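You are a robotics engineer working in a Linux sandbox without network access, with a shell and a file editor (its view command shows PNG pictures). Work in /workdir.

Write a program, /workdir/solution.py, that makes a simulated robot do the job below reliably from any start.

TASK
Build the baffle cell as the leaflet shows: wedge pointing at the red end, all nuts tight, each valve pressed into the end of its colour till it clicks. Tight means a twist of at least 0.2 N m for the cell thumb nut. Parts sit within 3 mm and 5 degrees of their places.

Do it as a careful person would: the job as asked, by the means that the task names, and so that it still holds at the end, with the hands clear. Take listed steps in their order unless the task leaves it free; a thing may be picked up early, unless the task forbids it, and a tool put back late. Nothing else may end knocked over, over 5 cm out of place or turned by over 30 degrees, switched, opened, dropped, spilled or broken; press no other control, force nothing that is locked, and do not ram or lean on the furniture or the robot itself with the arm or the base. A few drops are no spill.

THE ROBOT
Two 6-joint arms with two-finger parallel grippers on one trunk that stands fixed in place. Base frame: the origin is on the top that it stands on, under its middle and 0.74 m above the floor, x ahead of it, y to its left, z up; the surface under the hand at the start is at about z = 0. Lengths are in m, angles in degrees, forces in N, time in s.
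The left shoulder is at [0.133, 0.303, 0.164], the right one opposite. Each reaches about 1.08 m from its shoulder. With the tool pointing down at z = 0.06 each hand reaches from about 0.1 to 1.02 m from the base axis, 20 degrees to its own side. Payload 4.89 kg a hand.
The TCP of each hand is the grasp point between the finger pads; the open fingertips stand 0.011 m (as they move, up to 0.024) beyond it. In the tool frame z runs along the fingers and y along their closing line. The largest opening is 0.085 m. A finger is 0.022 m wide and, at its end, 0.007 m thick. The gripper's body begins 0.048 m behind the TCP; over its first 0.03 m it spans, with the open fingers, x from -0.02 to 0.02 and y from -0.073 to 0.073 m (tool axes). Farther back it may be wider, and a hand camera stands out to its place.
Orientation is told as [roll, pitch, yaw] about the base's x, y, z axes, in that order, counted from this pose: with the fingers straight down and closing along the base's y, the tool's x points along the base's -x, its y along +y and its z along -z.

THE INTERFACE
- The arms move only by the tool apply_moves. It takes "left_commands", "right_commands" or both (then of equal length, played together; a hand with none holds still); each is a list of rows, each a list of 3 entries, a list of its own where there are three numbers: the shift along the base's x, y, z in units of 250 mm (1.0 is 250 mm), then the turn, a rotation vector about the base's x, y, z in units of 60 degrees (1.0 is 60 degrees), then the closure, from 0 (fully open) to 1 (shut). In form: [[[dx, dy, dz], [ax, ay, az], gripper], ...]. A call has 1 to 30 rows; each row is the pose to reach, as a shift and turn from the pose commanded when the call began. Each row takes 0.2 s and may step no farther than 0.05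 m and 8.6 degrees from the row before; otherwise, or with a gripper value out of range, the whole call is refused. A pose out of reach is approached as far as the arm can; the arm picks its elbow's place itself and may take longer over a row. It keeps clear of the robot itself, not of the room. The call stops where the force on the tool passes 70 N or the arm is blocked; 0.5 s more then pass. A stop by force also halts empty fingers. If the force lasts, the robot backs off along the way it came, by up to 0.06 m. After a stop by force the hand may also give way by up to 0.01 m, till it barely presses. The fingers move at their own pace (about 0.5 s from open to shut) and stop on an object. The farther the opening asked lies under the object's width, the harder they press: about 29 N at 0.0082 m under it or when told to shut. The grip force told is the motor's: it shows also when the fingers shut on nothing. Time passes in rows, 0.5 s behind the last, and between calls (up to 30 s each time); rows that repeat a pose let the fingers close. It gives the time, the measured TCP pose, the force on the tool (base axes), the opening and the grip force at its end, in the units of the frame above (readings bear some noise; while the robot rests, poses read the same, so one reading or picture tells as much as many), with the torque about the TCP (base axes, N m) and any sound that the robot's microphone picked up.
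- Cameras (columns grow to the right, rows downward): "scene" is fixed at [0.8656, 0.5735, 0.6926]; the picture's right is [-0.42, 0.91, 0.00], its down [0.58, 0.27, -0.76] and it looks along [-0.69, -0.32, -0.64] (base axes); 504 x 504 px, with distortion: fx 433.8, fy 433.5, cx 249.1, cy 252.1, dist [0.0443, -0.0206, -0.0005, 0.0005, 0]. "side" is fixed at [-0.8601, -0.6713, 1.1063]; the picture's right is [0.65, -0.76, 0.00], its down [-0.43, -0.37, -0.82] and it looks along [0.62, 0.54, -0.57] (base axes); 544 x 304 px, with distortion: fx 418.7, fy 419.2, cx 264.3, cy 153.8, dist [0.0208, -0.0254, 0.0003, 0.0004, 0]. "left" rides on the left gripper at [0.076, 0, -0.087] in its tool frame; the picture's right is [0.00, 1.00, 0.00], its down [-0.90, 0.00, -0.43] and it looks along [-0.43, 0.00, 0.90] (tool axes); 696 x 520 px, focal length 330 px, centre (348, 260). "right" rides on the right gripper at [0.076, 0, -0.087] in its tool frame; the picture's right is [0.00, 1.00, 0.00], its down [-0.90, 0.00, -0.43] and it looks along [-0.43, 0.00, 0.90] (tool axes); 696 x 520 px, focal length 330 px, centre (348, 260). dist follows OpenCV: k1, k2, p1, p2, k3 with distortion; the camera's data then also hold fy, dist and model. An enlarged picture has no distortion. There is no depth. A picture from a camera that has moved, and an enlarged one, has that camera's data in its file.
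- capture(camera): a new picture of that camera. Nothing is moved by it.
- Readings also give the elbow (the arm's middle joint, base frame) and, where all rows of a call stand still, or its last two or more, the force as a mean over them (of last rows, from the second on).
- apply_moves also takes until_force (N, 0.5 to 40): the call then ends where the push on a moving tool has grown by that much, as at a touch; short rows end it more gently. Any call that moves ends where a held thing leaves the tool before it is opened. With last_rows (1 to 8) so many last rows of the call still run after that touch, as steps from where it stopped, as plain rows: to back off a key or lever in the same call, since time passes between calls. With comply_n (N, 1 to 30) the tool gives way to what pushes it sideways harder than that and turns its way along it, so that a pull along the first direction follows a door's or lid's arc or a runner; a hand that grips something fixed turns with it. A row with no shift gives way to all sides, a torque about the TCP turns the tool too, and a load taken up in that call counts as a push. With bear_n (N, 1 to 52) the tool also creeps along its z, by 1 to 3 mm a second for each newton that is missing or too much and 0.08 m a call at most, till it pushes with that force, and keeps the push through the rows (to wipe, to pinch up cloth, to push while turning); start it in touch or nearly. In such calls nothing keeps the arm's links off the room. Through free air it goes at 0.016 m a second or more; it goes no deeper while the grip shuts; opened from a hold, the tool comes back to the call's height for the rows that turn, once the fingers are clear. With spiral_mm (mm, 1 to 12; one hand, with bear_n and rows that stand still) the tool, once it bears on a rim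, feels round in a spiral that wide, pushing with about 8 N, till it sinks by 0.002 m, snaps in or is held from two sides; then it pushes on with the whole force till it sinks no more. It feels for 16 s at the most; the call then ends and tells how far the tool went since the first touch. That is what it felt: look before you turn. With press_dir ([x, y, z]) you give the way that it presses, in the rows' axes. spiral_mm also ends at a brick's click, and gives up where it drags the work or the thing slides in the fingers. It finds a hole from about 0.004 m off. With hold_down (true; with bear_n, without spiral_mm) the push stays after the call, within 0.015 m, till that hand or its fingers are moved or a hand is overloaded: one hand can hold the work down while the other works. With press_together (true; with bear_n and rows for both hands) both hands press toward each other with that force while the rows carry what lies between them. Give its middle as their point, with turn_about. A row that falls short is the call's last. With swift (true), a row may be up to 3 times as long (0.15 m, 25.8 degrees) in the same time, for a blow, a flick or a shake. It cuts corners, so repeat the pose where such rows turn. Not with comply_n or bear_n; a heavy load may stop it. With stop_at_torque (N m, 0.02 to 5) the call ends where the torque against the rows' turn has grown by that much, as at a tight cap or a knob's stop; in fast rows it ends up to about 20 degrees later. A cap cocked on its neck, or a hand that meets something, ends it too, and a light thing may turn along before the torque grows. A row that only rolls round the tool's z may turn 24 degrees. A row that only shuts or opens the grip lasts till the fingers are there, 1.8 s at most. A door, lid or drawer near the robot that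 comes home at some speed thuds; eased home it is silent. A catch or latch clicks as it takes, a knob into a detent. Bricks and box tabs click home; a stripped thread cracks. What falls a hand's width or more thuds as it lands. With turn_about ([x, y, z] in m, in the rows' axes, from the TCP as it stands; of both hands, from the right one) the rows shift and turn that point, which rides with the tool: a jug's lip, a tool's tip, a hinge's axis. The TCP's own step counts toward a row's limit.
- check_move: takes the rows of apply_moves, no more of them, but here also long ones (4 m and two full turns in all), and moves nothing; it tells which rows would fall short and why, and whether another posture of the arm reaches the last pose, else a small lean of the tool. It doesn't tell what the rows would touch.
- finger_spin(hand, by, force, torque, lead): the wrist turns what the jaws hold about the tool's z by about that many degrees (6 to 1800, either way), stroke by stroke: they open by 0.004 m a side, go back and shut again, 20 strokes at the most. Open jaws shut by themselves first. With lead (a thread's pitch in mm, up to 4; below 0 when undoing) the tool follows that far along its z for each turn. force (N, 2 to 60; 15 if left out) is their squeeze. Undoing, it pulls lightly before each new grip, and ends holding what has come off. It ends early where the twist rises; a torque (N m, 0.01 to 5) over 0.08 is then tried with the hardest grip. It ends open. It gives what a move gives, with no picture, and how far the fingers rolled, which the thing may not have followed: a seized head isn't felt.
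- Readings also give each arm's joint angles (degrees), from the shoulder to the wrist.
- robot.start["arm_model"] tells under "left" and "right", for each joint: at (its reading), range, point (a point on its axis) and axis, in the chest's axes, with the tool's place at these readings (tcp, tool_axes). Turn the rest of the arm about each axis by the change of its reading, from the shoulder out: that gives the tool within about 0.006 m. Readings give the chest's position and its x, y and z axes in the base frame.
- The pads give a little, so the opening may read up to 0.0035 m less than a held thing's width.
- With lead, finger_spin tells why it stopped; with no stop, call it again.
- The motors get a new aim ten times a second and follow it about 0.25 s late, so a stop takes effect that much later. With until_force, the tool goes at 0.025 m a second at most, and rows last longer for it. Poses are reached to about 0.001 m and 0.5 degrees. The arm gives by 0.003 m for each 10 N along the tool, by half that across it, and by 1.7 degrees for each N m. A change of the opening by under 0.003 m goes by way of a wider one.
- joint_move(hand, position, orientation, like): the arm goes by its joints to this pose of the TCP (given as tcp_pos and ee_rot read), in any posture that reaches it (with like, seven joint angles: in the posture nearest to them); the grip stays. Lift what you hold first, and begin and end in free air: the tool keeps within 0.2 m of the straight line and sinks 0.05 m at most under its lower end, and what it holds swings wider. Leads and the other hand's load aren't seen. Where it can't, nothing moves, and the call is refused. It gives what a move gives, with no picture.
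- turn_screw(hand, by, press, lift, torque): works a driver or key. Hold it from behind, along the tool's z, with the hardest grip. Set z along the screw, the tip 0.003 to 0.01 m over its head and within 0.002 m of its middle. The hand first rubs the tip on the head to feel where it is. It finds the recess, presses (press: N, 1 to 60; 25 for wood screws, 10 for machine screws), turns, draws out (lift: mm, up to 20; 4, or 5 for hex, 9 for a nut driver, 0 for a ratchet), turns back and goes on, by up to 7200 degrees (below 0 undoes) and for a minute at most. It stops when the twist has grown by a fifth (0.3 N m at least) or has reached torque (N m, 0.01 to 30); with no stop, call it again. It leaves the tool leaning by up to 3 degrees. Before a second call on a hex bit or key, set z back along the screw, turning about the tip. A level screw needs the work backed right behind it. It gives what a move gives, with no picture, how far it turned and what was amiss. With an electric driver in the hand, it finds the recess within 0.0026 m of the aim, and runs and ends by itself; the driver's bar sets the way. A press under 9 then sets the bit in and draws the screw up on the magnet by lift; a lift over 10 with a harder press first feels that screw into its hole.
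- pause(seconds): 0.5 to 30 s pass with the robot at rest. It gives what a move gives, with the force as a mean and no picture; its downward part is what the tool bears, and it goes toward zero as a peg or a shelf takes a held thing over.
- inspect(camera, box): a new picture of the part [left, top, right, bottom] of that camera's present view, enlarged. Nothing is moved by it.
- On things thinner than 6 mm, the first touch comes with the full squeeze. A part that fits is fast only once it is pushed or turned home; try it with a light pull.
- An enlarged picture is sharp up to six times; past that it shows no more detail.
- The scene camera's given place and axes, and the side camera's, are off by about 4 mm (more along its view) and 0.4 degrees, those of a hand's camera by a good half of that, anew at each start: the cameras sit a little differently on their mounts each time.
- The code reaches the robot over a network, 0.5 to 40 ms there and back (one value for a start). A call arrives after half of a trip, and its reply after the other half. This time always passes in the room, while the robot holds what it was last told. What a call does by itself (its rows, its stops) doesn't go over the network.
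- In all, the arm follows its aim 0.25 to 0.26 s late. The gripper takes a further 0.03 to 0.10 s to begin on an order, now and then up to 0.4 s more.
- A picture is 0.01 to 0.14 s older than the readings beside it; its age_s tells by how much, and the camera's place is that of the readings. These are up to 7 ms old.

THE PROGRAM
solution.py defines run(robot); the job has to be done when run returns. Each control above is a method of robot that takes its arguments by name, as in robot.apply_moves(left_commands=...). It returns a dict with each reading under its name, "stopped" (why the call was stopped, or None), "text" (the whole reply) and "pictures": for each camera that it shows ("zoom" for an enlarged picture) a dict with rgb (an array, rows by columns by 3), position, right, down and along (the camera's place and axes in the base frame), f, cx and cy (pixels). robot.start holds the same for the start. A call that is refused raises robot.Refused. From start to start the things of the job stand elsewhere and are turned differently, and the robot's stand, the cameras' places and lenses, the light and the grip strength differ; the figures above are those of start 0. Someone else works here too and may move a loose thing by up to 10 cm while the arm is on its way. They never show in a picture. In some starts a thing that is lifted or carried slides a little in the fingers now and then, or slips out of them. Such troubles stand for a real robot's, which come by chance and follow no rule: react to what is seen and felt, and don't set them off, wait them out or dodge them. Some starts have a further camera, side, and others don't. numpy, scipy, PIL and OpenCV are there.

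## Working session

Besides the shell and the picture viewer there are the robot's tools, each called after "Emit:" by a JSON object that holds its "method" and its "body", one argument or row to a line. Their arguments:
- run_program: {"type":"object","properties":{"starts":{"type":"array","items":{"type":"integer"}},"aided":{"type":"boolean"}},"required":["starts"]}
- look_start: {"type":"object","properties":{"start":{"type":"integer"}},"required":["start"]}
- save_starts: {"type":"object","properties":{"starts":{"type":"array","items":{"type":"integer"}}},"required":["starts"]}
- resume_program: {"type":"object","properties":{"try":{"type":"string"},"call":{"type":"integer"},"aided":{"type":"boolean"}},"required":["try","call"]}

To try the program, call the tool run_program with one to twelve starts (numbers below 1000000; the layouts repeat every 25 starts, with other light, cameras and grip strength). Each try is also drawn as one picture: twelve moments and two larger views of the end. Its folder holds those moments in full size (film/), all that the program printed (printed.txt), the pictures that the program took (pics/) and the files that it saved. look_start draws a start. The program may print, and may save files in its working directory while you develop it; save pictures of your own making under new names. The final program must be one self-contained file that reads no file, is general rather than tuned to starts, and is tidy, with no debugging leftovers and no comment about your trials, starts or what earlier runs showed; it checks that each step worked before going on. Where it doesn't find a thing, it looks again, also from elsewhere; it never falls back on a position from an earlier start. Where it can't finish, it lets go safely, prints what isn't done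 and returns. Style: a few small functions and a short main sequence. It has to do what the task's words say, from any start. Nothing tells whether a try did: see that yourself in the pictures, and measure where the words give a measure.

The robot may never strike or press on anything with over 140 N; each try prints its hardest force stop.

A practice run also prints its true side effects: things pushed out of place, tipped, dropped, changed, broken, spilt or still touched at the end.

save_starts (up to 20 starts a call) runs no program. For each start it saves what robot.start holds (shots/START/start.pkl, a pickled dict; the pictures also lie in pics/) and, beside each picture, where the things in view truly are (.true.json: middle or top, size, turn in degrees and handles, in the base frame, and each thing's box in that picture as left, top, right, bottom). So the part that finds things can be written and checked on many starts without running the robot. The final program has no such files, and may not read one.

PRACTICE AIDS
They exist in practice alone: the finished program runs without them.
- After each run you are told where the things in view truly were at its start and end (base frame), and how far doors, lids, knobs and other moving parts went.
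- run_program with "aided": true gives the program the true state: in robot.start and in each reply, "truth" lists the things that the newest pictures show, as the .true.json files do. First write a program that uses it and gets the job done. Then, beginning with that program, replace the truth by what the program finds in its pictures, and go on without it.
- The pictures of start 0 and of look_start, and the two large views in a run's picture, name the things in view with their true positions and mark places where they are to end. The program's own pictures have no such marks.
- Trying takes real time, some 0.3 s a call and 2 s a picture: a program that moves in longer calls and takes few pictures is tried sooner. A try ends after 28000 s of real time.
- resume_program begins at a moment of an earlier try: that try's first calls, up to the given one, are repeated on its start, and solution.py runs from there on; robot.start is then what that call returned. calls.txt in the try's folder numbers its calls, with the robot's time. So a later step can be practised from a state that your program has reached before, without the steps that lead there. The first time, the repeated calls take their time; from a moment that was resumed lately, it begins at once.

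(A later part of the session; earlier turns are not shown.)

View /workdir/dev/a.png

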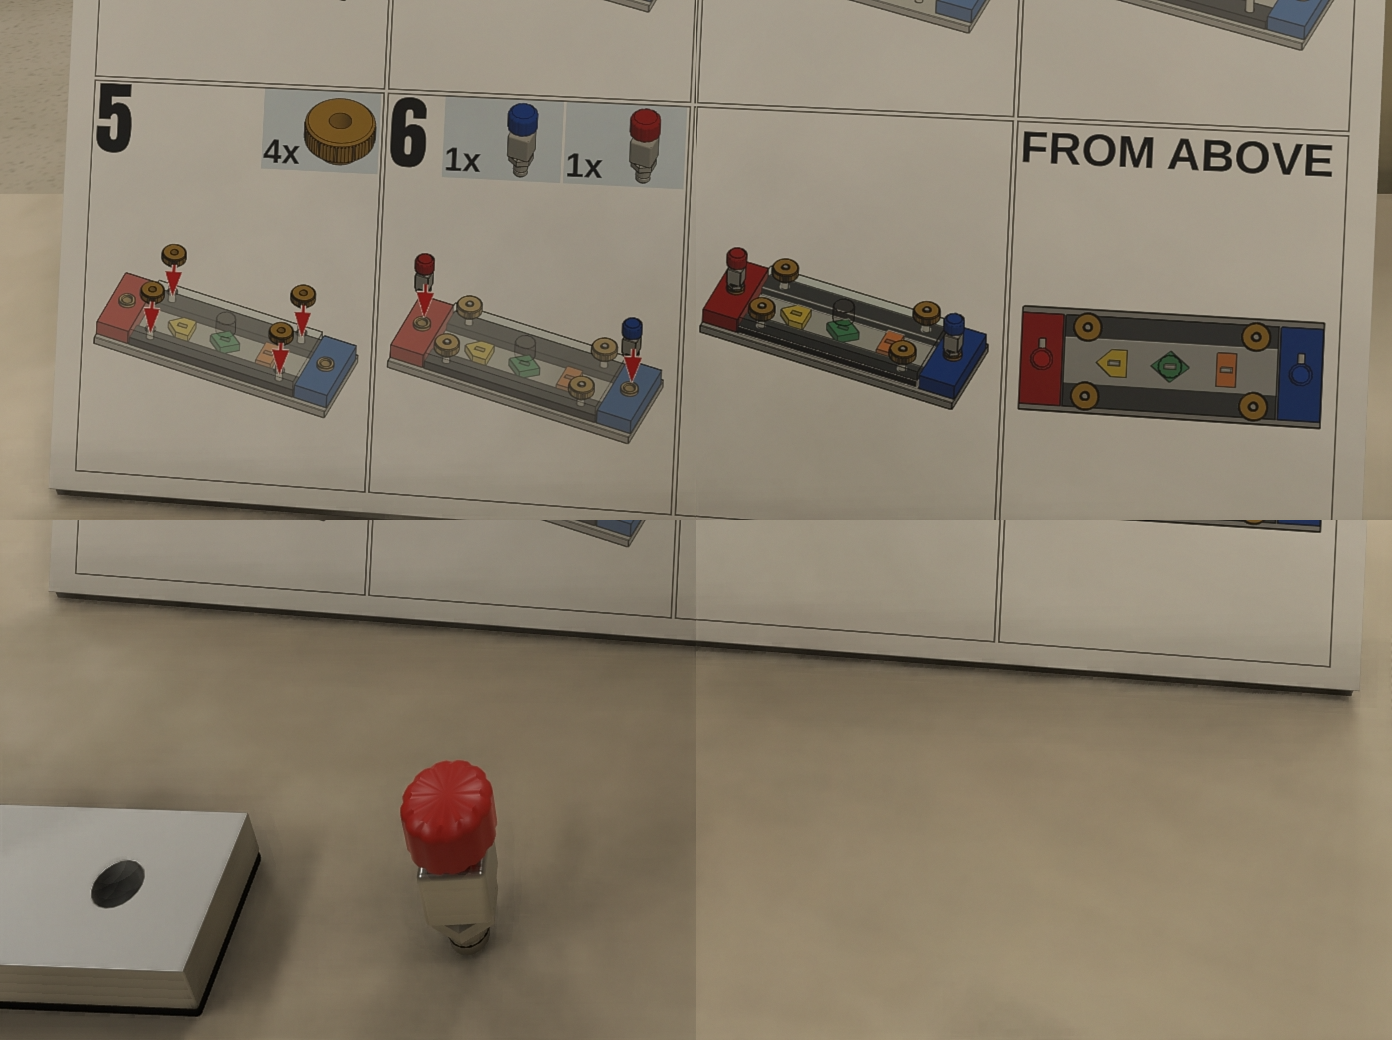

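```bash
cd /workdir; cat > solution.py <<'E'
import numpy as np, cv2
from scipy.spatial.transform import Rotation as Rot

def pose(r, hand):
    return np.array(r[hand+'_tcp_pos']), Rot.from_euler('xyz', r[hand+'_ee_rot'], degrees=True)

def go(robot, r, hand, p, rpy, g=0.0):
    p0, R0 = pose(r, hand)
    R1 = Rot.from_euler('xyz', rpy, degrees=True)
    d = np.array(p)-p0
    rv = (R1*R0.inv()).as_rotvec(degrees=True)
    n = int(max(np.linalg.norm(d)/0.04, np.linalg.norm(rv)/7, 1))+1
    rows = [[list(d*(i+1)/n/0.25), list(rv*(i+1)/n/60), g] for i in range(n)]
    r = robot.apply_moves(**{hand+'_commands': rows})
    print(r['stopped'], r[hand+'_tcp_pos'])
    return r

def zoom_at(robot, hand, P, half):
    c = robot.capture(camera=hand)['pictures'][hand]
    for p,h in zip(P,half):
        d = np.array(p)-c['position']
        z = d@c['along']
        u = c['cx']+c['f']*(d@c['right'])/z; v = c['cy']+c['f']*(d@c['down'])/z
        hw = h/z*c['f']
        box=[int(max(0,u-hw)),int(max(0,v-hw*.747)),int(min(696,u+hw)),int(min(520,v+hw*.747))]
        r = robot.inspect(camera=hand, box=box); print(box, r['text'])

def run(robot):
    r = robot.start
    r = go(robot, r, 'left', [0.40,0.6,0.33],[0,0,0])
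    r = go(robot, r, 'right', [0.38,0.2,0.36],[0,-35,0])
    zoom_at(robot,'right',[[0.61,0.3,0.17],[0.60,0.11,0.17],[0.53,0.06,0.06],[0.535,0.155,0.06],[0.60,0.25,0.17]],[0.125,0.125,0.06,0.06,0.06])
    r = go(robot, r, 'right', [0.35,-0.1,0.3],[0,0,0])
    r = go(robot, r, 'left', [0.33,0.3,0.16],[0,0,0])
    zoom_at(robot,'left',[[0.309,0.3,0.02],[0.309,0.39,0.02],[0.309,0.21,0.02],[0.419,0.259,0.03],[0.42,0.404,0.03]],[0.07,0.07,0.07,0.045,0.045])
    r = go(robot, r, 'left', [0.42,0.58,0.16],[0,0,0])
    zoom_at(robot,'left',[[0.411,0.589,0.01],[0.411,0.65,0.01]],[0.12,0.06])
    r = go(robot, r, 'right', [0.17,0.14,0.16],[0,0,0])
    zoom_at(robot,'right',[[0.088,0.097,0.01],[0.128,0.189,0.01],[0.03,0.122,0.01],[0.189,0.165,0.01]],[0.04]*4)
E
```

```text
(no output)
```

Emit:
{"method": "run_program", "body": {
  "starts": [0],
  "aided": true
}}

```text
start 0: the program ran to its end; ended at 13 s after 26 calls; force stops 0; side effects: none; picture: runs/004_start0/film.png
truly, at the start (base frame, m): baffle cell base middle [0.309, 0.298, 0.026], turned -91.0 degrees; yellow wedge baffle middle [0.088, 0.097, 0.005], turned 162.0 degrees; green diamond baffle middle [0.128, 0.189, 0.005], turned 12.0 degrees; orange bar baffle middle [0.03, 0.122, 0.005], turned 52.0 degrees; black spacer strip middle [0.194, 0.406, 0.005], turned -97.0 degrees; black spacer strip middle [0.203, 0.574, 0.005], turned 11.0 degrees; clear cell window middle [0.411, 0.589, 0.015], turned -82.0 degrees; cell thumb nut middle [0.189, 0.165, 0.008], turned -82.0 degrees; cell thumb nut middle [0.369, 0.124, 0.008], turned -74.0 degrees; cell thumb nut middle [0.182, -0.085, 0.008], turned 137.0 degrees; cell thumb nut middle [0.25, 0.014, 0.008], turned -106.0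 degrees; red cell valve middle [0.419, 0.259, 0.029], turned -87.0 degrees; blue cell valve middle [0.424, 0.404, 0.037], turned -92.0 degrees; fitting stand middle [0.418, 0.374, 0.01], turned -92.0 degrees; leaflet middle [0.601, 0.201, 0.133], turned -95.0 degrees; baffle logbook middle [0.595, 0.68, 0.007], turned -86.0 degrees
truly, at the end (base frame, m): baffle cell base middle [0.309, 0.298, 0.026], turned -91.0 degrees; yellow wedge baffle middle [0.088, 0.097, 0.005], turned 162.0 degrees; green diamond baffle middle [0.128, 0.189, 0.005], turned 12.0 degrees; orange bar baffle middle [0.03, 0.122, 0.005], turned 52.0 degrees; black spacer strip middle [0.194, 0.406, 0.005], turned -97.0 degrees; black spacer strip middle [0.203, 0.574, 0.005], turned 11.0 degrees; clear cell window middle [0.411, 0.589, 0.015], turned -82.0 degrees; cell thumb nut middle [0.189, 0.165, 0.008], turned -82.0 degrees; cell thumb nut middle [0.369, 0.124, 0.008], turned -74.0 degrees; cell thumb nut middle [0.182, -0.085, 0.008], turned 137.0 degrees; cell thumb nut middle [0.25, 0.014, 0.008], turned -106.0 degrees; red cell valve middle [0.419, 0.259, 0.029], turned -87.0 degrees; blue cell valve middle [0.424, 0.404, 0.037], turned -92.0 degrees; baffle logbook middle [0.595, 0.68, 0.007], turned -86.0 degrees; fitting stand middle [0.418, 0.374, 0.01], turned -92.0 degrees; leaflet middle [0.601, 0.201, 0.133], turned -95.0 degrees
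None [0.401, 0.5999, 0.3304]
None [0.3804, 0.2004, 0.359]
[328, 167, 532, 319] 3.41 times; it has an f, cx and cy of its own
[169, 161, 378, 317] 3.33 times; it has an f, cx and cy of its own
[179, 90, 280, 166] 6.84 times; it has an f, cx and cy of its own
[260, 94, 361, 169] 6.89 times; it has an f, cx and cy of its own
[340, 201, 440, 276] 6.93 times; it has an f, cx and cy of its own
None [0.3495, -0.1003, 0.3019]
None [0.3284, 0.3001, 0.1602]
[247, 116, 448, 267] 3.44 times; it has an f, cx and cy of its own
[376, 116, 578, 267] 3.44 times; it has an f, cx and cy of its own
[117, 116, 319, 267] 3.44 times; it has an f, cx and cy of its own
[241, 288, 353, 371] 6.22 times; it has an f, cx and cy of its own
[420, 289, 531, 371] 6.27 times; it has an f, cx and cy of its own
None [0.42, 0.5805, 0.1608]
[197, 80, 523, 324] 2.13 times; it has an f, cx and cy of its own
[362, 141, 525, 263] 4.26 times; it has an f, cx and cy of its own
None [0.1696, 0.1389, 0.1593]
[221, 44, 347, 138] 5.52 times; it has an f, cx and cy of its own
[364, 113, 480, 200] 5.98 times; it has an f, cx and cy of its own
[249, 0, 391, 28] 4.90 times; it has an f, cx and cy of its own
[330, 200, 434, 277] 6.69 times; it has an f, cx and cy of its own
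```

```bash
cd /workdir; ls runs/004_start0/pics/*.png; cat > dev/tile.py <<'E'
import cv2,numpy as np,sys
def tile(files,out,cols=2,flip=False,scale=1.0):
    ims=[cv2.imread(f) if isinstance(f,str) else f for f in files]
    if flip: ims=[i[::-1,::-1] for i in ims]
    h=max(i.shape[0] for i in ims); w=max(i.shape[1] for i in ims)
    rows=(len(ims)+cols-1)//cols
    m=np.zeros((rows*h,cols*w,3),np.uint8)
    for k,i in enumerate(ims):
        m[k//cols*h:k//cols*h+i.shape[0],k%cols*w:k%cols*w+i.shape[1]]=i
    if scale!=1: m=cv2.resize(m,None,fx=scale,fy=scale,interpolation=cv2.INTER_AREA)
    cv2.imwrite(out,m)
if __name__=='__main__':
    tile(sys.argv[4:],sys.argv[1],int(sys.argv[2]),scale=float(sys.argv[3]))
E
python3 -c "
import sys;sys.path.insert(0,'dev')
from tile import *
d='runs/004_start0/pics/'
tile([d+'%03d_zoom.png'%k for k in (4,5,6,7)],'dev/a.png',2,True)
tile([d+'%03d_zoom.png'%k for k in (13,14,15,16)],'dev/b.png',2)
tile([d+'%03d_zoom.png'%k for k in (12,19,20,23,24,26)],'dev/c.png',2)
"
```

```text
runs/004_start0/pics/000_left.png
runs/004_start0/pics/000_right.png
runs/004_start0/pics/000_scene.png
runs/004_start0/pics/000_side.png
runs/004_start0/pics/003_right.png
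runs/004_start0/pics/004_zoom.png
runs/004_start0/pics/005_zoom.png
runs/004_start0/pics/006_zoom.png
runs/004_start0/pics/007_zoom.png
runs/004_start0/pics/008_zoom.png
runs/004_start0/pics/012_left.png
runs/004_start0/pics/013_zoom.png
runs/004_start0/pics/014_zoom.png
runs/004_start0/pics/015_zoom.png
runs/004_start0/pics/016_zoom.png
runs/004_start0/pics/017_zoom.png
runs/004_start0/pics/019_left.png
runs/004_start0/pics/020_zoom.png
runs/004_start0/pics/021_zoom.png
runs/004_start0/pics/024_right.png
runs/004_start0/pics/025_zoom.png
runs/004_start0/pics/026_zoom.png
runs/004_start0/pics/027_zoom.png
runs/004_start0/pics/028_zoom.png[ WARN:0@0.299] global loadsave.cpp:275 findDecoder imread_('runs/004_start0/pics/012_zoom.png'): can't open/read file: check file path/integrity
[ WARN:0@0.299] global loadsave.cpp:275 findDecoder imread_('runs/004_start0/pics/019_zoom.png'): can't open/read file: check file path/integrity
[ WARN:0@0.312] global loadsave.cpp:275 findDecoder imread_('runs/004_start0/pics/023_zoom.png'): can't open/read file: check file path/integrity
[ WARN:0@0.312] global loadsave.cpp:275 findDecoder imread_('runs/004_start0/pics/024_zoom.png'): can't open/read file: check file path/integrity
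Traceback (most recent call last):
  File "<string>", line 7, in <module>
    tile([d+'%03d_zoom.png'%k for k in (12,19,20,23,24,26)],'dev/c.png',2)
    ~~~~^^^^^^^^^^^^^^^^^^^^^^^^^^^^^^^^^^^^^^^^^^^^^^^^^^^^^^^^^^^^^^^^^^
  File "/workdir/dev/tile.py", line 5, in tile
    h=max(i.shape[0] for i in ims); w=max(i.shape[1] for i in ims)
  File "/workdir/dev/tile.py", line 5, in <genexpr>
    h=max(i.shape[0] for i in ims); w=max(i.shape[1] for i in ims)
          ^^^^^^^
AttributeError: 'NoneType' object has no attribute 'shape'
```

View /workdir/dev/a.png

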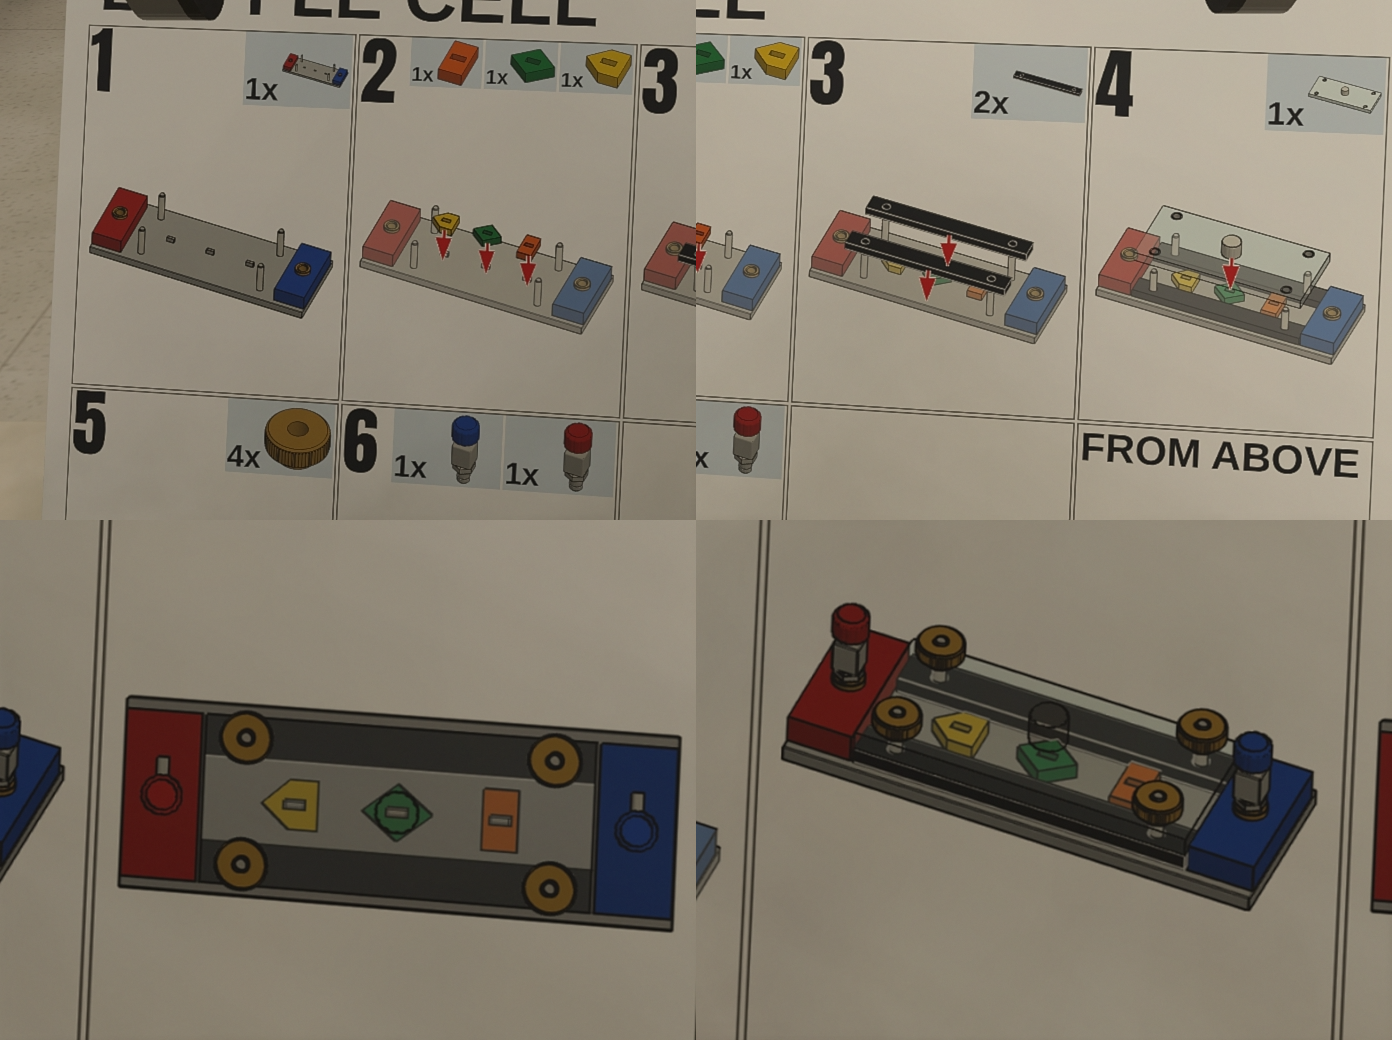

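View /workdir/dev/b.png

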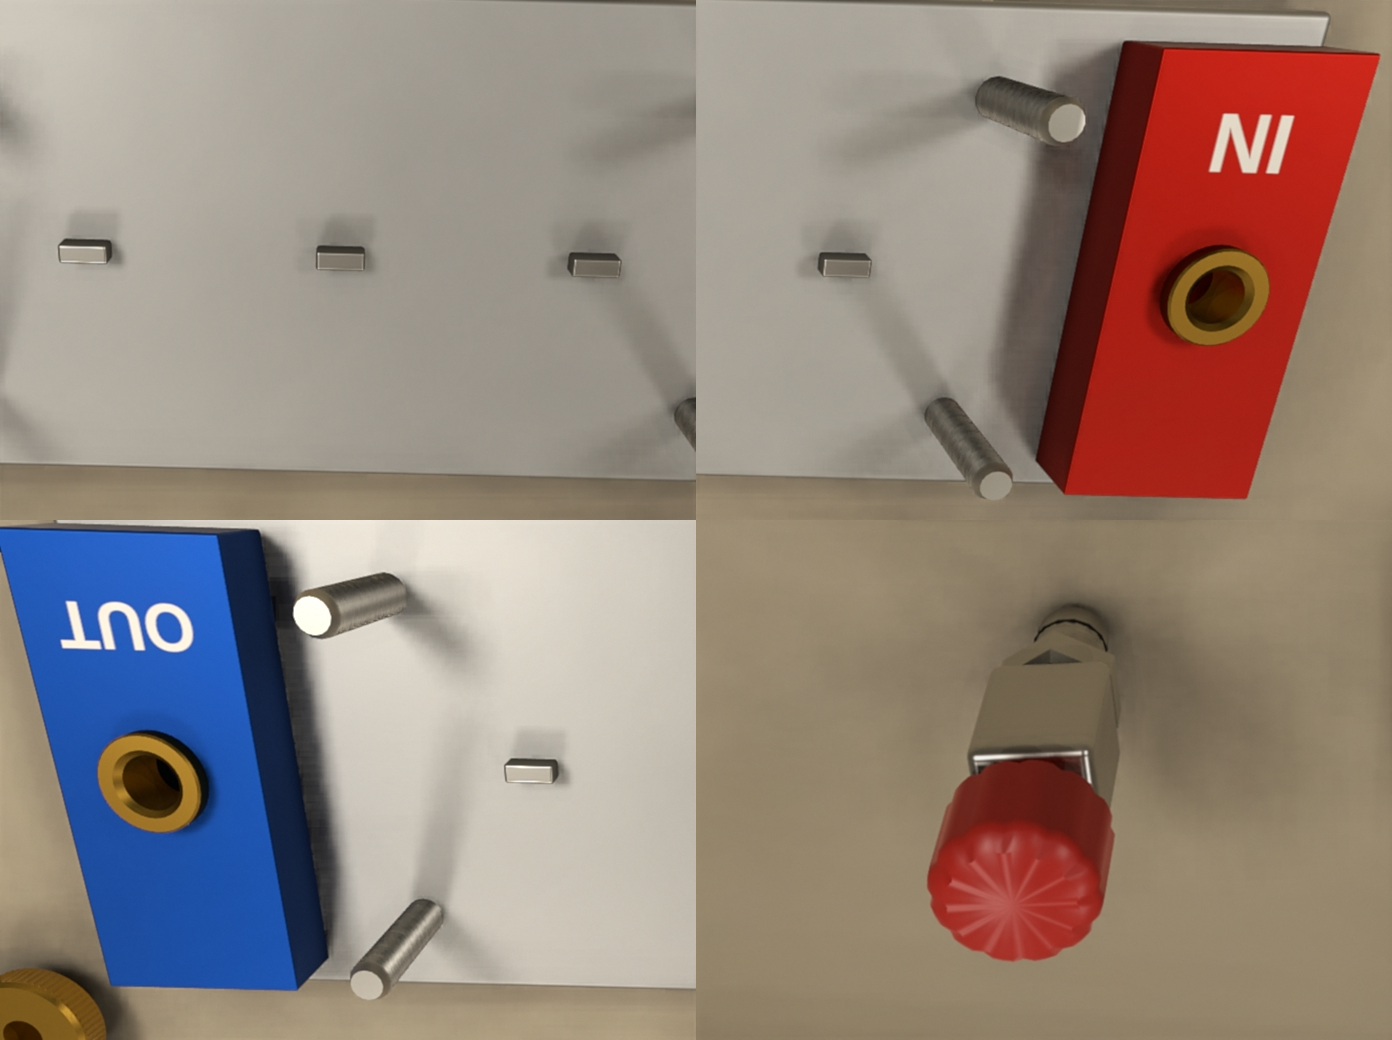

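View /workdir/dev/c.png

```text
The path /workdir/dev/c.png does not exist. Please provide a valid path.
```

```bash
cd /workdir; python3 -c "
import sys;sys.path.insert(0,'dev')
from tile import *
d='runs/004_start0/pics/'
tile([d+'%03d_zoom.png'%k for k in (17,20,21,25,26,28)],'dev/c.png',2)
"
```

```text
(no output)
```

View /workdir/dev/c.png

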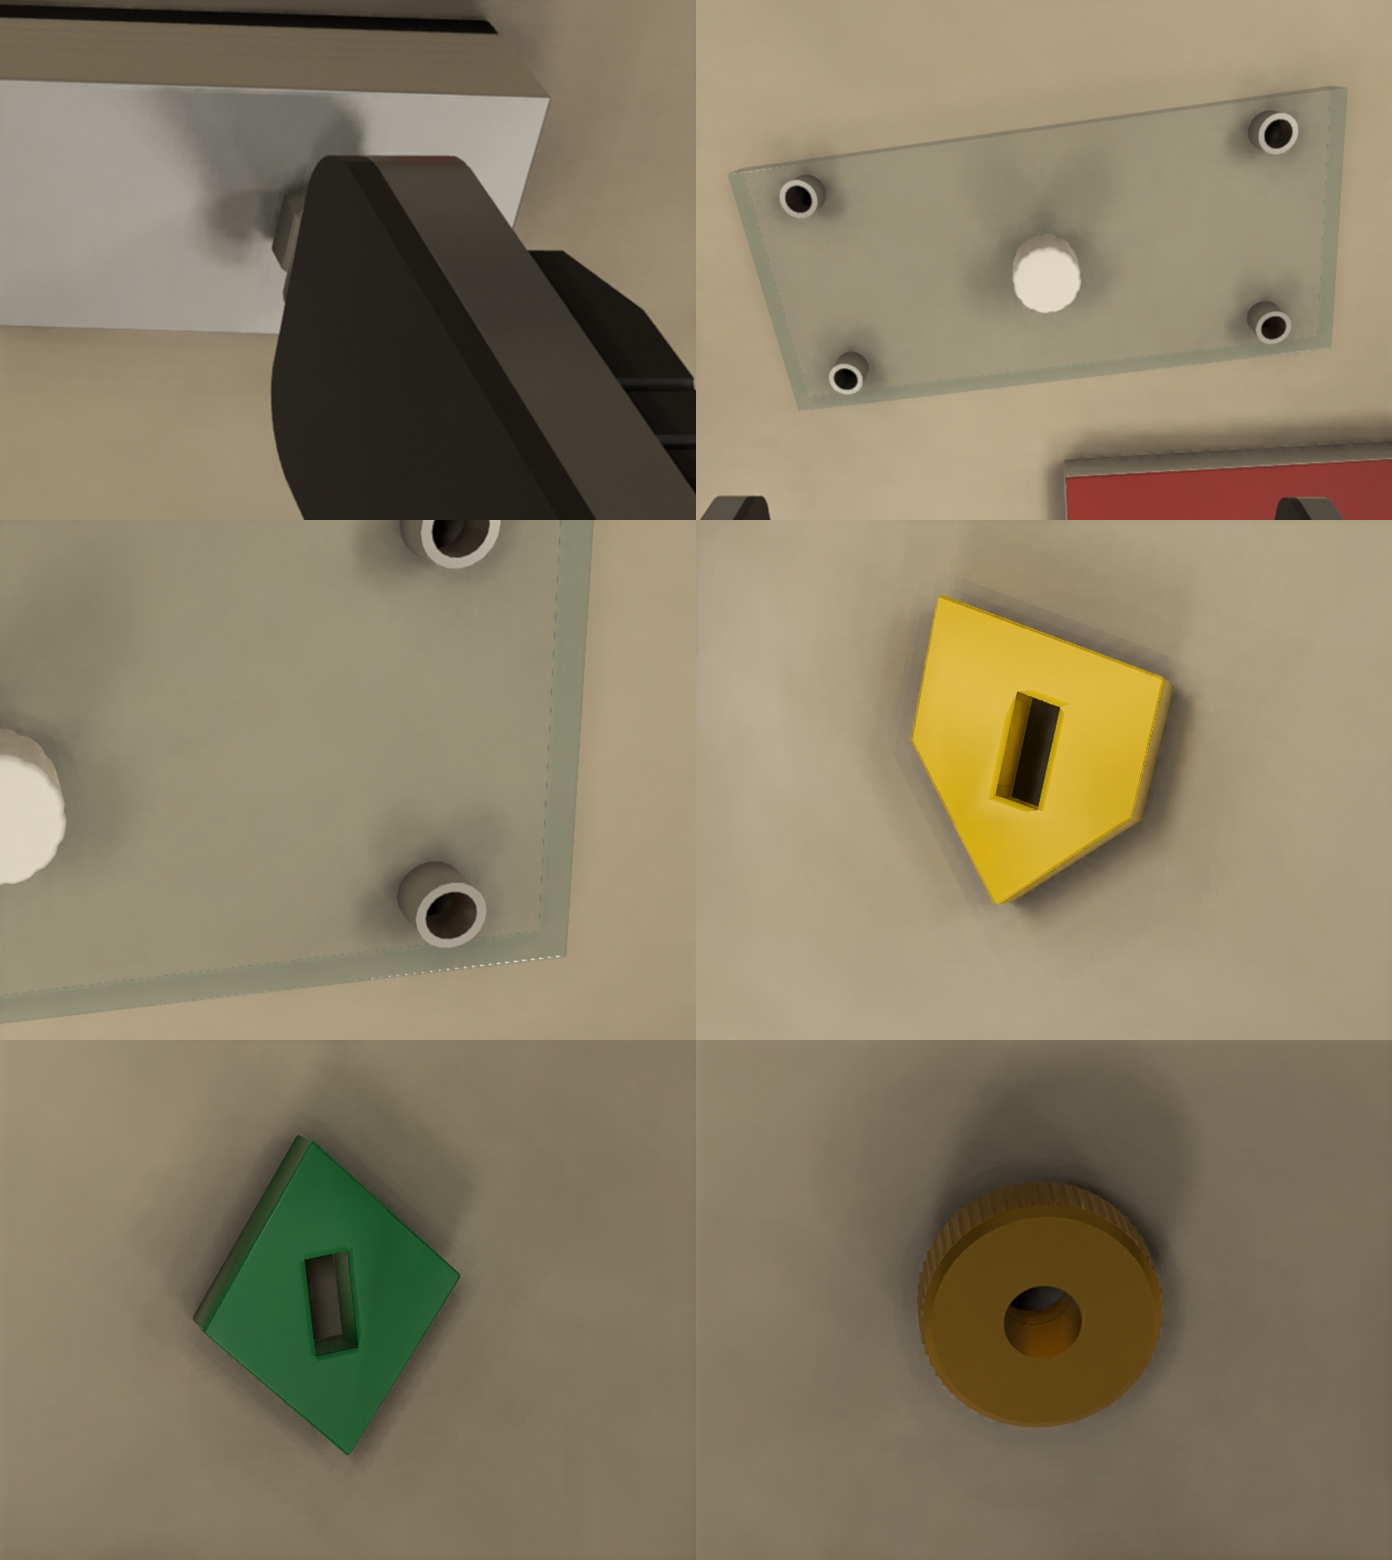

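```bash
cd /workdir; cat > solution.py <<'E'
import numpy as np, cv2
from scipy.spatial.transform import Rotation as Rot

def pose(r, hand):
    return np.array(r[hand+'_tcp_pos']), Rot.from_euler('xyz', r[hand+'_ee_rot'], degrees=True)

def go(robot, r, hand, p, rpy, g=0.0):
    p0, R0 = pose(r, hand)
    R1 = Rot.from_euler('xyz', rpy, degrees=True)
    d = np.array(p)-p0
    rv = (R1*R0.inv()).as_rotvec(degrees=True)
    n = int(max(np.linalg.norm(d)/0.04, np.linalg.norm(rv)/7, 1))+1
    rows = [[list(d*(i+1)/n/0.25), list(rv*(i+1)/n/60), g] for i in range(n)]
    r = robot.apply_moves(**{hand+'_commands': rows})
    print(r['stopped'], r[hand+'_tcp_pos'], r[hand+'_joint angles'])
    return r

def chk(robot, r, hand, pts):
    p0, R0 = pose(r, hand)
    rows=[[list((np.array(p[:3])-p0)/0.25),[0,0,p[3]/60],0.5] for p in pts]
    try:
        c=robot.check_move(**{hand+'_commands': rows})
        print(hand, pts, '->', {k:v for k,v in c.items() if k not in('truth','pictures')})
    except robot.Refused as e: print('refused', e)

def run(robot):
    r = robot.start
    r = go(robot, r, 'right', [0.40,-0.45,0.35],[0,0,0])
    for rad in (0.26,0.22,0.2,0.18,0.16):
        chk(robot,r,'left',[[0.06+rad,0.42,0.2,0],[0.06+rad,0.42,0.1,0],[0.06+rad,0.42,0.025,0]])
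    for yaw in (40,90,130,170,-90):
        chk(robot,r,'left',[[0.35,0.42,0.2,yaw],[0.26,0.42,0.2,yaw],[0.26,0.42,0.1,yaw],[0.26,0.42,0.025,yaw]])
    chk(robot,r,'left',[[0.35,0.2,0.2,0],[0.03,0.122,0.2,0],[0.03,0.122,0.025,0]])
    chk(robot,r,'left',[[0.35,0.2,0.2,0],[0.09,0.,0.2,0],[0.09,0.,0.025,0]])
    chk(robot,r,'left',[[0.35,0.2,0.2,0],[0.3,-0.4,0.2,0],[0.3,-0.4,0.025,0]])
    r = go(robot, r, 'left', [0.45,0.62,0.35],[0,0,0])
    for p in ([0.03,0.122],[0.194,0.406],[0.175,0.415],[0.19,0.33],[0.1,0.23],[0.09,0.0],[0.3,0.42]):
      for yaw in (0,90):
        chk(robot,r,'right',[[0.35,-0.1,0.15,yaw],p+[0.15,yaw],p+[0.025,yaw]])
E
```

```text
(no output)
```

Emit:
{"method": "run_program", "body": {
  "starts": [0]
}}

```text
start 0: the program ran to its end; ended at 5 s after 29 calls; force stops 0; side effects: none; picture: runs/005_start0/film.png
truly, at the start (base frame, m): baffle cell base middle [0.309, 0.298, 0.026], turned -91.0 degrees; yellow wedge baffle middle [0.088, 0.097, 0.005], turned 162.0 degrees; green diamond baffle middle [0.128, 0.189, 0.005], turned 12.0 degrees; orange bar baffle middle [0.03, 0.122, 0.005], turned 52.0 degrees; black spacer strip middle [0.194, 0.406, 0.005], turned -97.0 degrees; black spacer strip middle [0.203, 0.574, 0.005], turned 11.0 degrees; clear cell window middle [0.411, 0.589, 0.015], turned -82.0 degrees; cell thumb nut middle [0.189, 0.165, 0.008], turned -82.0 degrees; cell thumb nut middle [0.369, 0.124, 0.008], turned -74.0 degrees; cell thumb nut middle [0.182, -0.085, 0.008], turned 137.0 degrees; cell thumb nut middle [0.25, 0.014, 0.008], turned -106.0 degrees; red cell valve middle [0.419, 0.259, 0.029], turned -87.0 degrees; blue cell valve middle [0.424, 0.404, 0.037], turned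 -92.0 degrees; fitting stand middle [0.418, 0.374, 0.01], turned -92.0 degrees; leaflet middle [0.601, 0.201, 0.133], turned -95.0 degrees; baffle logbook middle [0.595, 0.68, 0.007], turned -86.0 degrees
truly, at the end (base frame, m): baffle cell base middle [0.309, 0.298, 0.026], turned -91.0 degrees; yellow wedge baffle middle [0.088, 0.097, 0.005], turned 162.0 degrees; green diamond baffle middle [0.128, 0.189, 0.005], turned 12.0 degrees; orange bar baffle middle [0.03, 0.122, 0.005], turned 52.0 degrees; black spacer strip middle [0.194, 0.406, 0.005], turned -97.0 degrees; black spacer strip middle [0.203, 0.574, 0.005], turned 11.0 degrees; clear cell window middle [0.411, 0.589, 0.015], turned -82.0 degrees; cell thumb nut middle [0.189, 0.165, 0.008], turned -82.0 degrees; cell thumb nut middle [0.369, 0.124, 0.008], turned -74.0 degrees; cell thumb nut middle [0.182, -0.085, 0.008], turned 137.0 degrees; cell thumb nut middle [0.25, 0.014, 0.008], turned -106.0 degrees; red cell valve middle [0.419, 0.259, 0.029], turned -87.0 degrees; blue cell valve middle [0.424, 0.404, 0.037], turned -92.0 degrees; hose chart middle [0.589, -0.44, 0.133], turned -90.0 degrees; baffle logbook middle [0.595, 0.68, 0.007], turned -86.0 degrees; fitting stand middle [0.418, 0.374, 0.01], turned -92.0 degrees
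ase axes)', 'right hand would fall short': 'row 2, 3 (row 2: the arm would meet the other arm; short by 0.068 m and 0.0 degrees; no clear posture reaches the last pose from here; it does with the tool turned by [0.0, -15.0, 0.0] degrees about the base axes)'}
right [[0.35, -0.1, 0.15, 0], [0.09, 0.0, 0.15, 0], [0.09, 0.0, 0.025, 0]] -> {'stopped': None, 'text': "right hand would fall short: row 3 (row 3: the arm would meet the robot's body; short by 0.076 m and 0.0 degrees; no clear posture reaches the last pose from here; it does with the tool turned by [-11.0, 11.0, 0.0] degrees about the base axes)", 'right hand would fall short': "row 3 (row 3: the arm would meet the robot's body; short by 0.076 m and 0.0 degrees; no clear posture reaches the last pose from here; it does with the tool turned by [-11.0, 11.0, 0.0] degrees about the base axes)"}
right [[0.35, -0.1, 0.15, 90], [0.09, 0.0, 0.15, 90], [0.09, 0.0, 0.025, 90]] -> {'stopped': None, 'text': "right hand would fall short: row 3 (row 3: the arm would meet the robot's body; short by 0.046 m and 0.0 degrees; no clear posture reaches the last pose from here)", 'right hand would fall short': "row 3 (row 3: the arm would meet the robot's body; short by 0.046 m and 0.0 degrees; no clear posture reaches the last pose from here)"}
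right [[0.35, -0.1, 0.15, 0], [0.3, 0.42, 0.15, 0], [0.3, 0.42, 0.025, 0]] -> {'stopped': None, 'text': 'right hand would fall short: row 2, 3 (row 2: the arm would meet the other arm; short by 0.148 m and 0.0 degrees; no clear posture reaches the last pose from here; it does with the tool turned by [11.0, 11.0, 0.0] degrees about the base axes)', 'right hand would fall short': 'row 2, 3 (row 2: the arm would meet the other arm; short by 0.148 m and 0.0 degrees; no clear posture reaches the last pose from here; it does with the tool turned by [11.0, 11.0, 0.0] degrees about the base axes)'}
right [[0.35, -0.1, 0.15, 90], [0.3, 0.42, 0.15, 90], [0.3, 0.42, 0.025, 90]] -> {'stopped': None, 'text': 'right hand would fall short: row 2, 3 (row 2: the arm would meet the other arm; short by 0.12 m and 0.0 degrees; no clear posture reaches the last pose from here; it does with the tool turned by [11.0, 11.0, 0.0] degrees about the base axes)', 'right hand would fall short': 'row 2, 3 (row 2: the arm would meet the other arm; short by 0.12 m and 0.0 degrees; no clear posture reaches the last pose from here; it does with the tool turned by [11.0, 11.0, 0.0] degrees about the base axes)'}
```

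```bash
cd /workdir; cat runs/005_start0/printed.txt | cut -c1-900 | head -8; echo; python3 - <<'E'
import re
for l in open('/workdir/runs/005_start0/printed.txt').read().split('\n')[8:]:
    m=re.search(r"'text': ['\"](.*?)['\"], '",l)
    print(l.split('->')[0], m.group(1) if m else l[-400:])
E
```

```text
None [0.4001, -0.4502, 0.349] [-28.4, -24.5, 0.0, 108.6, 84.1, 89.7, -28.5]
left [[0.32, 0.42, 0.2, 0], [0.32, 0.42, 0.1, 0], [0.32, 0.42, 0.025, 0]] -> {'stopped': None, 'text': 'every row is in reach', 'every row is in reach': ''}
left [[0.28, 0.42, 0.2, 0], [0.28, 0.42, 0.1, 0], [0.28, 0.42, 0.025, 0]] -> {'stopped': None, 'text': "left hand would fall short: row 3 (row 3: the arm would meet the robot's body; short by 0.034 m and 0.0 degrees; no clear posture reaches the last pose from here; it does with the tool turned by [-11.0, 11.0, 0.0] degrees about the base axes)", 'left hand would fall short': "row 3 (row 3: the arm would meet the robot's body; short by 0.034 m and 0.0 degrees; no clear posture reaches the last pose from here; it does with the tool turned by [-11.0, 11.0, 0.0] degrees about the base axes)"}
left [[0.26, 0.42, 0.2, 0], [0.26, 0.42, 0.1, 0], [0.26, 0.42, 0.025, 0]] -> {'stopped': None, 'text': "left hand would fall short: row 3 (row 3: the arm would meet the robot's body; short by 0.047 m and 0.0 degrees; another posture of the arm reaches the last pose)", 'left hand would fall short': "row 3 (row 3: the arm would meet the robot's body; short by 0.047 m and 0.0 degrees; another posture of the arm reaches the last pose)"}
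left [[0.24, 0.42, 0.2, 0], [0.24, 0.42, 0.1, 0], [0.24, 0.42, 0.025, 0]] -> {'stopped': None, 'text': "left hand would fall short: row 1, 2, 3 (row 1: the arm would meet the robot's body; short by 0.004 m and 0.0 degrees; no clear posture reaches the last pose from here; it does with the tool turned by [0.0, 15.0, 0.0] degrees about the base axes)", 'left hand would fall short': "row 1, 2, 3 (row 1: the arm would meet the robot's body; short by 0.004 m and 0.0 degrees; no clear posture reaches the last pose from here; it does with the tool turned by [0.0, 15.0, 0.0] degrees about the base axes)"}
left [[0.22, 0.42, 0.2, 0], [0.22, 0.42, 0.1, 0], [0.22, 0.42, 0.025, 0]] -> {'stopped': None, 'text': "left hand would fall short: row 1, 2, 3 (row 1: the arm would meet the robot's body; short by 0.025 m and 0.0 degrees; no clear posture reaches the last pose from here; it does with the tool turned by [-21.0, 21.0, 0.0] degrees about the base axes)", 'left hand would fall short': "row 1, 2, 3 (row 1: the arm would meet the robot's body; short by 0.025 m and 0.0 degrees; no clear posture reaches the last pose from here; it does with the tool turned by [-21.0, 21.0, 0.0] degrees about the base axes)"}
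left [[0.35, 0.42, 0.2, 40], [0.26, 0.42, 0.2, 40], [0.26, 0.42, 0.1, 40], [0.26, 0.42, 0.025, 40]] -> {'stopped': None, 'text': "left hand would fall short: row 3, 4 (row 3: the arm would meet the robot's body; short by 0.041 m and 0.0 degrees; no clear posture reaches the last pose from here; it does with the tool turned by [1.0, 15.0, 0.0] degrees about the base axes)", 'left hand would fall short': "row 3, 4 (row 3: the arm would meet the robot's body; short by 0.041 m and 0.0 degrees; no clear posture reaches the last pose from here; it does with the tool turned by [1.0, 15.0, 0.0] degrees about the base axes)"}
left [[0.35, 0.42, 0.2, 90], [0.26, 0.42, 0.2, 90], [0.26, 0.42, 0.1, 90], [0.26, 0.42, 0.025, 90]] -> {'stopped': None, 'text': "left hand would fall short: row 4 (row 4: the arm would meet the robot's body; short by 0.044 m and 0.0 degrees; another posture of the arm reaches the last pose)", 'left hand would fall short': "row 4 (row 4: the arm would meet the robot's body; short by 0.044 m and 0.0 degrees; another posture of the arm reaches the last pose)"}

left [[0.35, 0.42, 0.2, 130], [0.26, 0.42, 0.2, 130], [0.26, 0.42, 0.1, 130], [0.26, 0.42, 0.025, 130]]  left hand would fall short: row 3, 4 (row 3: the arm would meet the robot's body; short by 0.071 m and 0.0 degrees; another posture of the arm reaches the last pose)
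left [[0.35, 0.42, 0.2, 170], [0.26, 0.42, 0.2, 170], [0.26, 0.42, 0.1, 170], [0.26, 0.42, 0.025, 170]]  left hand would fall short: row 3, 4 (row 3: the arm would meet the robot's body; short by 0.028 m and 0.0 degrees; another posture of the arm reaches the last pose)
left [[0.35, 0.42, 0.2, -90], [0.26, 0.42, 0.2, -90], [0.26, 0.42, 0.1, -90], [0.26, 0.42, 0.025, -90]]  left hand would fall short: row 4 (row 4: the arm would meet the robot's body; short by 0.044 m and 0.0 degrees; another posture of the arm reaches the last pose)
left [[0.35, 0.2, 0.2, 0], [0.03, 0.122, 0.2, 0], [0.03, 0.122, 0.025, 0]]  every row is in reach
left [[0.35, 0.2, 0.2, 0], [0.09, 0.0, 0.2, 0], [0.09, 0.0, 0.025, 0]]  left hand would fall short: row 3 (row 3: the arm would meet the robot's body; short by 0.079 m and 0.0 degrees; no clear posture reaches the last pose from here; it does with the tool turned by [-11.0, 11.0, 0.0] degrees about the base axes)
left [[0.35, 0.2, 0.2, 0], [0.3, -0.4, 0.2, 0], [0.3, -0.4, 0.025, 0]]  left hand would fall short: row 2 (row 2: the arm would meet the other arm; short by 0.003 m and 0.0 degrees; another posture of the arm reaches the last pose)
None [0.4503, 0.62, 0.3496] [-45.0, -10.0, 0.0, 98.6, 88.5, 89.9, -45.0] None [0.4503, 0.62, 0.3496] [-45.0, -10.0, 0.0, 98.6, 88.5, 89.9, -45.0]
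right [[0.35, -0.1, 0.15, 0], [0.03, 0.122, 0.15, 0], [0.03, 0.122, 0.025, 0]]  right hand would fall short: row 3 (row 3: the arm would meet the robot's body; short by 0.045 m and 0.0 degrees; no clear posture reaches the last pose from here; it does with the tool turned by [-15.0, 0.0, 0.0] degrees about the base axes)
right [[0.35, -0.1, 0.15, 90], [0.03, 0.122, 0.15, 90], [0.03, 0.122, 0.025, 90]]  right hand would fall short: row 3 (row 3: the arm would meet the robot's body; short by 0.047 m and 0.0 degrees; no clear posture reaches the last pose from here; it does with the tool turned by [-15.0, 0.0, 0.0] degrees about the base axes)
right [[0.35, -0.1, 0.15, 0], [0.194, 0.406, 0.15, 0], [0.194, 0.406, 0.025, 0]]  right hand would fall short: row 2, 3 (row 2: the arm would meet the other arm; short by 0.196 m and 0.0 degrees; no clear posture reaches the last pose from here)
right [[0.35, -0.1, 0.15, 90], [0.194, 0.406, 0.15, 90], [0.194, 0.406, 0.025, 90]]  right hand would fall short: row 2, 3 (row 2: the arm would meet the other arm; short by 0.196 m and 0.0 degrees; no clear posture reaches the last pose from here)
right [[0.35, -0.1, 0.15, 0], [0.175, 0.415, 0.15, 0], [0.175, 0.415, 0.025, 0]]  right hand would fall short: row 2, 3 (row 2: the arm would meet the other arm; short by 0.213 m and 0.0 degrees; no clear posture reaches the last pose from here)
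right [[0.35, -0.1, 0.15, 90], [0.175, 0.415, 0.15, 90], [0.175, 0.415, 0.025, 90]]  right hand would fall short: row 2, 3 (row 2: the arm would meet the other arm; short by 0.209 m and 0.0 degrees; no clear posture reaches the last pose from here)
right [[0.35, -0.1, 0.15, 0], [0.19, 0.33, 0.15, 0], [0.19, 0.33, 0.025, 0]]  right hand would fall short: row 2, 3 (row 2: the arm would meet the other arm; short by 0.137 m and 0.0 degrees; no clear posture reaches the last pose from here)
right [[0.35, -0.1, 0.15, 90], [0.19, 0.33, 0.15, 90], [0.19, 0.33, 0.025, 90]]  right hand would fall short: row 2, 3 (row 2: the arm would meet the other arm; short by 0.127 m and 0.0 degrees; no clear posture reaches the last pose from here)
right [[0.35, -0.1, 0.15, 0], [0.1, 0.23, 0.15, 0], [0.1, 0.23, 0.025, 0]]  right hand would fall short: row 2, 3 (row 2: the arm would meet the other arm; short by 0.094 m and 0.0 degrees; no clear posture reaches the last pose from here; it does with the tool turned by [11.0, -11.0, 0.0] degrees about the base axes)
right [[0.35, -0.1, 0.15, 90], [0.1, 0.23, 0.15, 90], [0.1, 0.23, 0.025, 90]]  right hand would fall short: row 2, 3 (row 2: the arm would meet the other arm; short by 0.068 m and 0.0 degrees; no clear posture reaches the last pose from here; it does with the tool turned by [0.0, -15.0, 0.0] degrees about the base axes)
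right [[0.35, -0.1, 0.15, 0], [0.09, 0.0, 0.15, 0], [0.09, 0.0, 0.025, 0]]  right hand would fall short: row 3 (row 3: the arm would meet the robot's body; short by 0.076 m and 0.0 degrees; no clear posture reaches the last pose from here; it does with the tool turned by [-11.0, 11.0, 0.0] degrees about the base axes)
right [[0.35, -0.1, 0.15, 90], [0.09, 0.0, 0.15, 90], [0.09, 0.0, 0.025, 90]]  right hand would fall short: row 3 (row 3: the arm would meet the robot's body; short by 0.046 m and 0.0 degrees; no clear posture reaches the last pose from here)
right [[0.35, -0.1, 0.15, 0], [0.3, 0.42, 0.15, 0], [0.3, 0.42, 0.025, 0]]  right hand would fall short: row 2, 3 (row 2: the arm would meet the other arm; short by 0.148 m and 0.0 degrees; no clear posture reaches the last pose from here; it does with the tool turned by [11.0, 11.0, 0.0] degrees about the base axes)
right [[0.35, -0.1, 0.15, 90], [0.3, 0.42, 0.15, 90], [0.3, 0.42, 0.025, 90]]  right hand would fall short: row 2, 3 (row 2: the arm would meet the other arm; short by 0.12 m and 0.0 degrees; no clear posture reaches the last pose from here; it does with the tool turned by [11.0, 11.0, 0.0] degrees about the base axes)
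 
```

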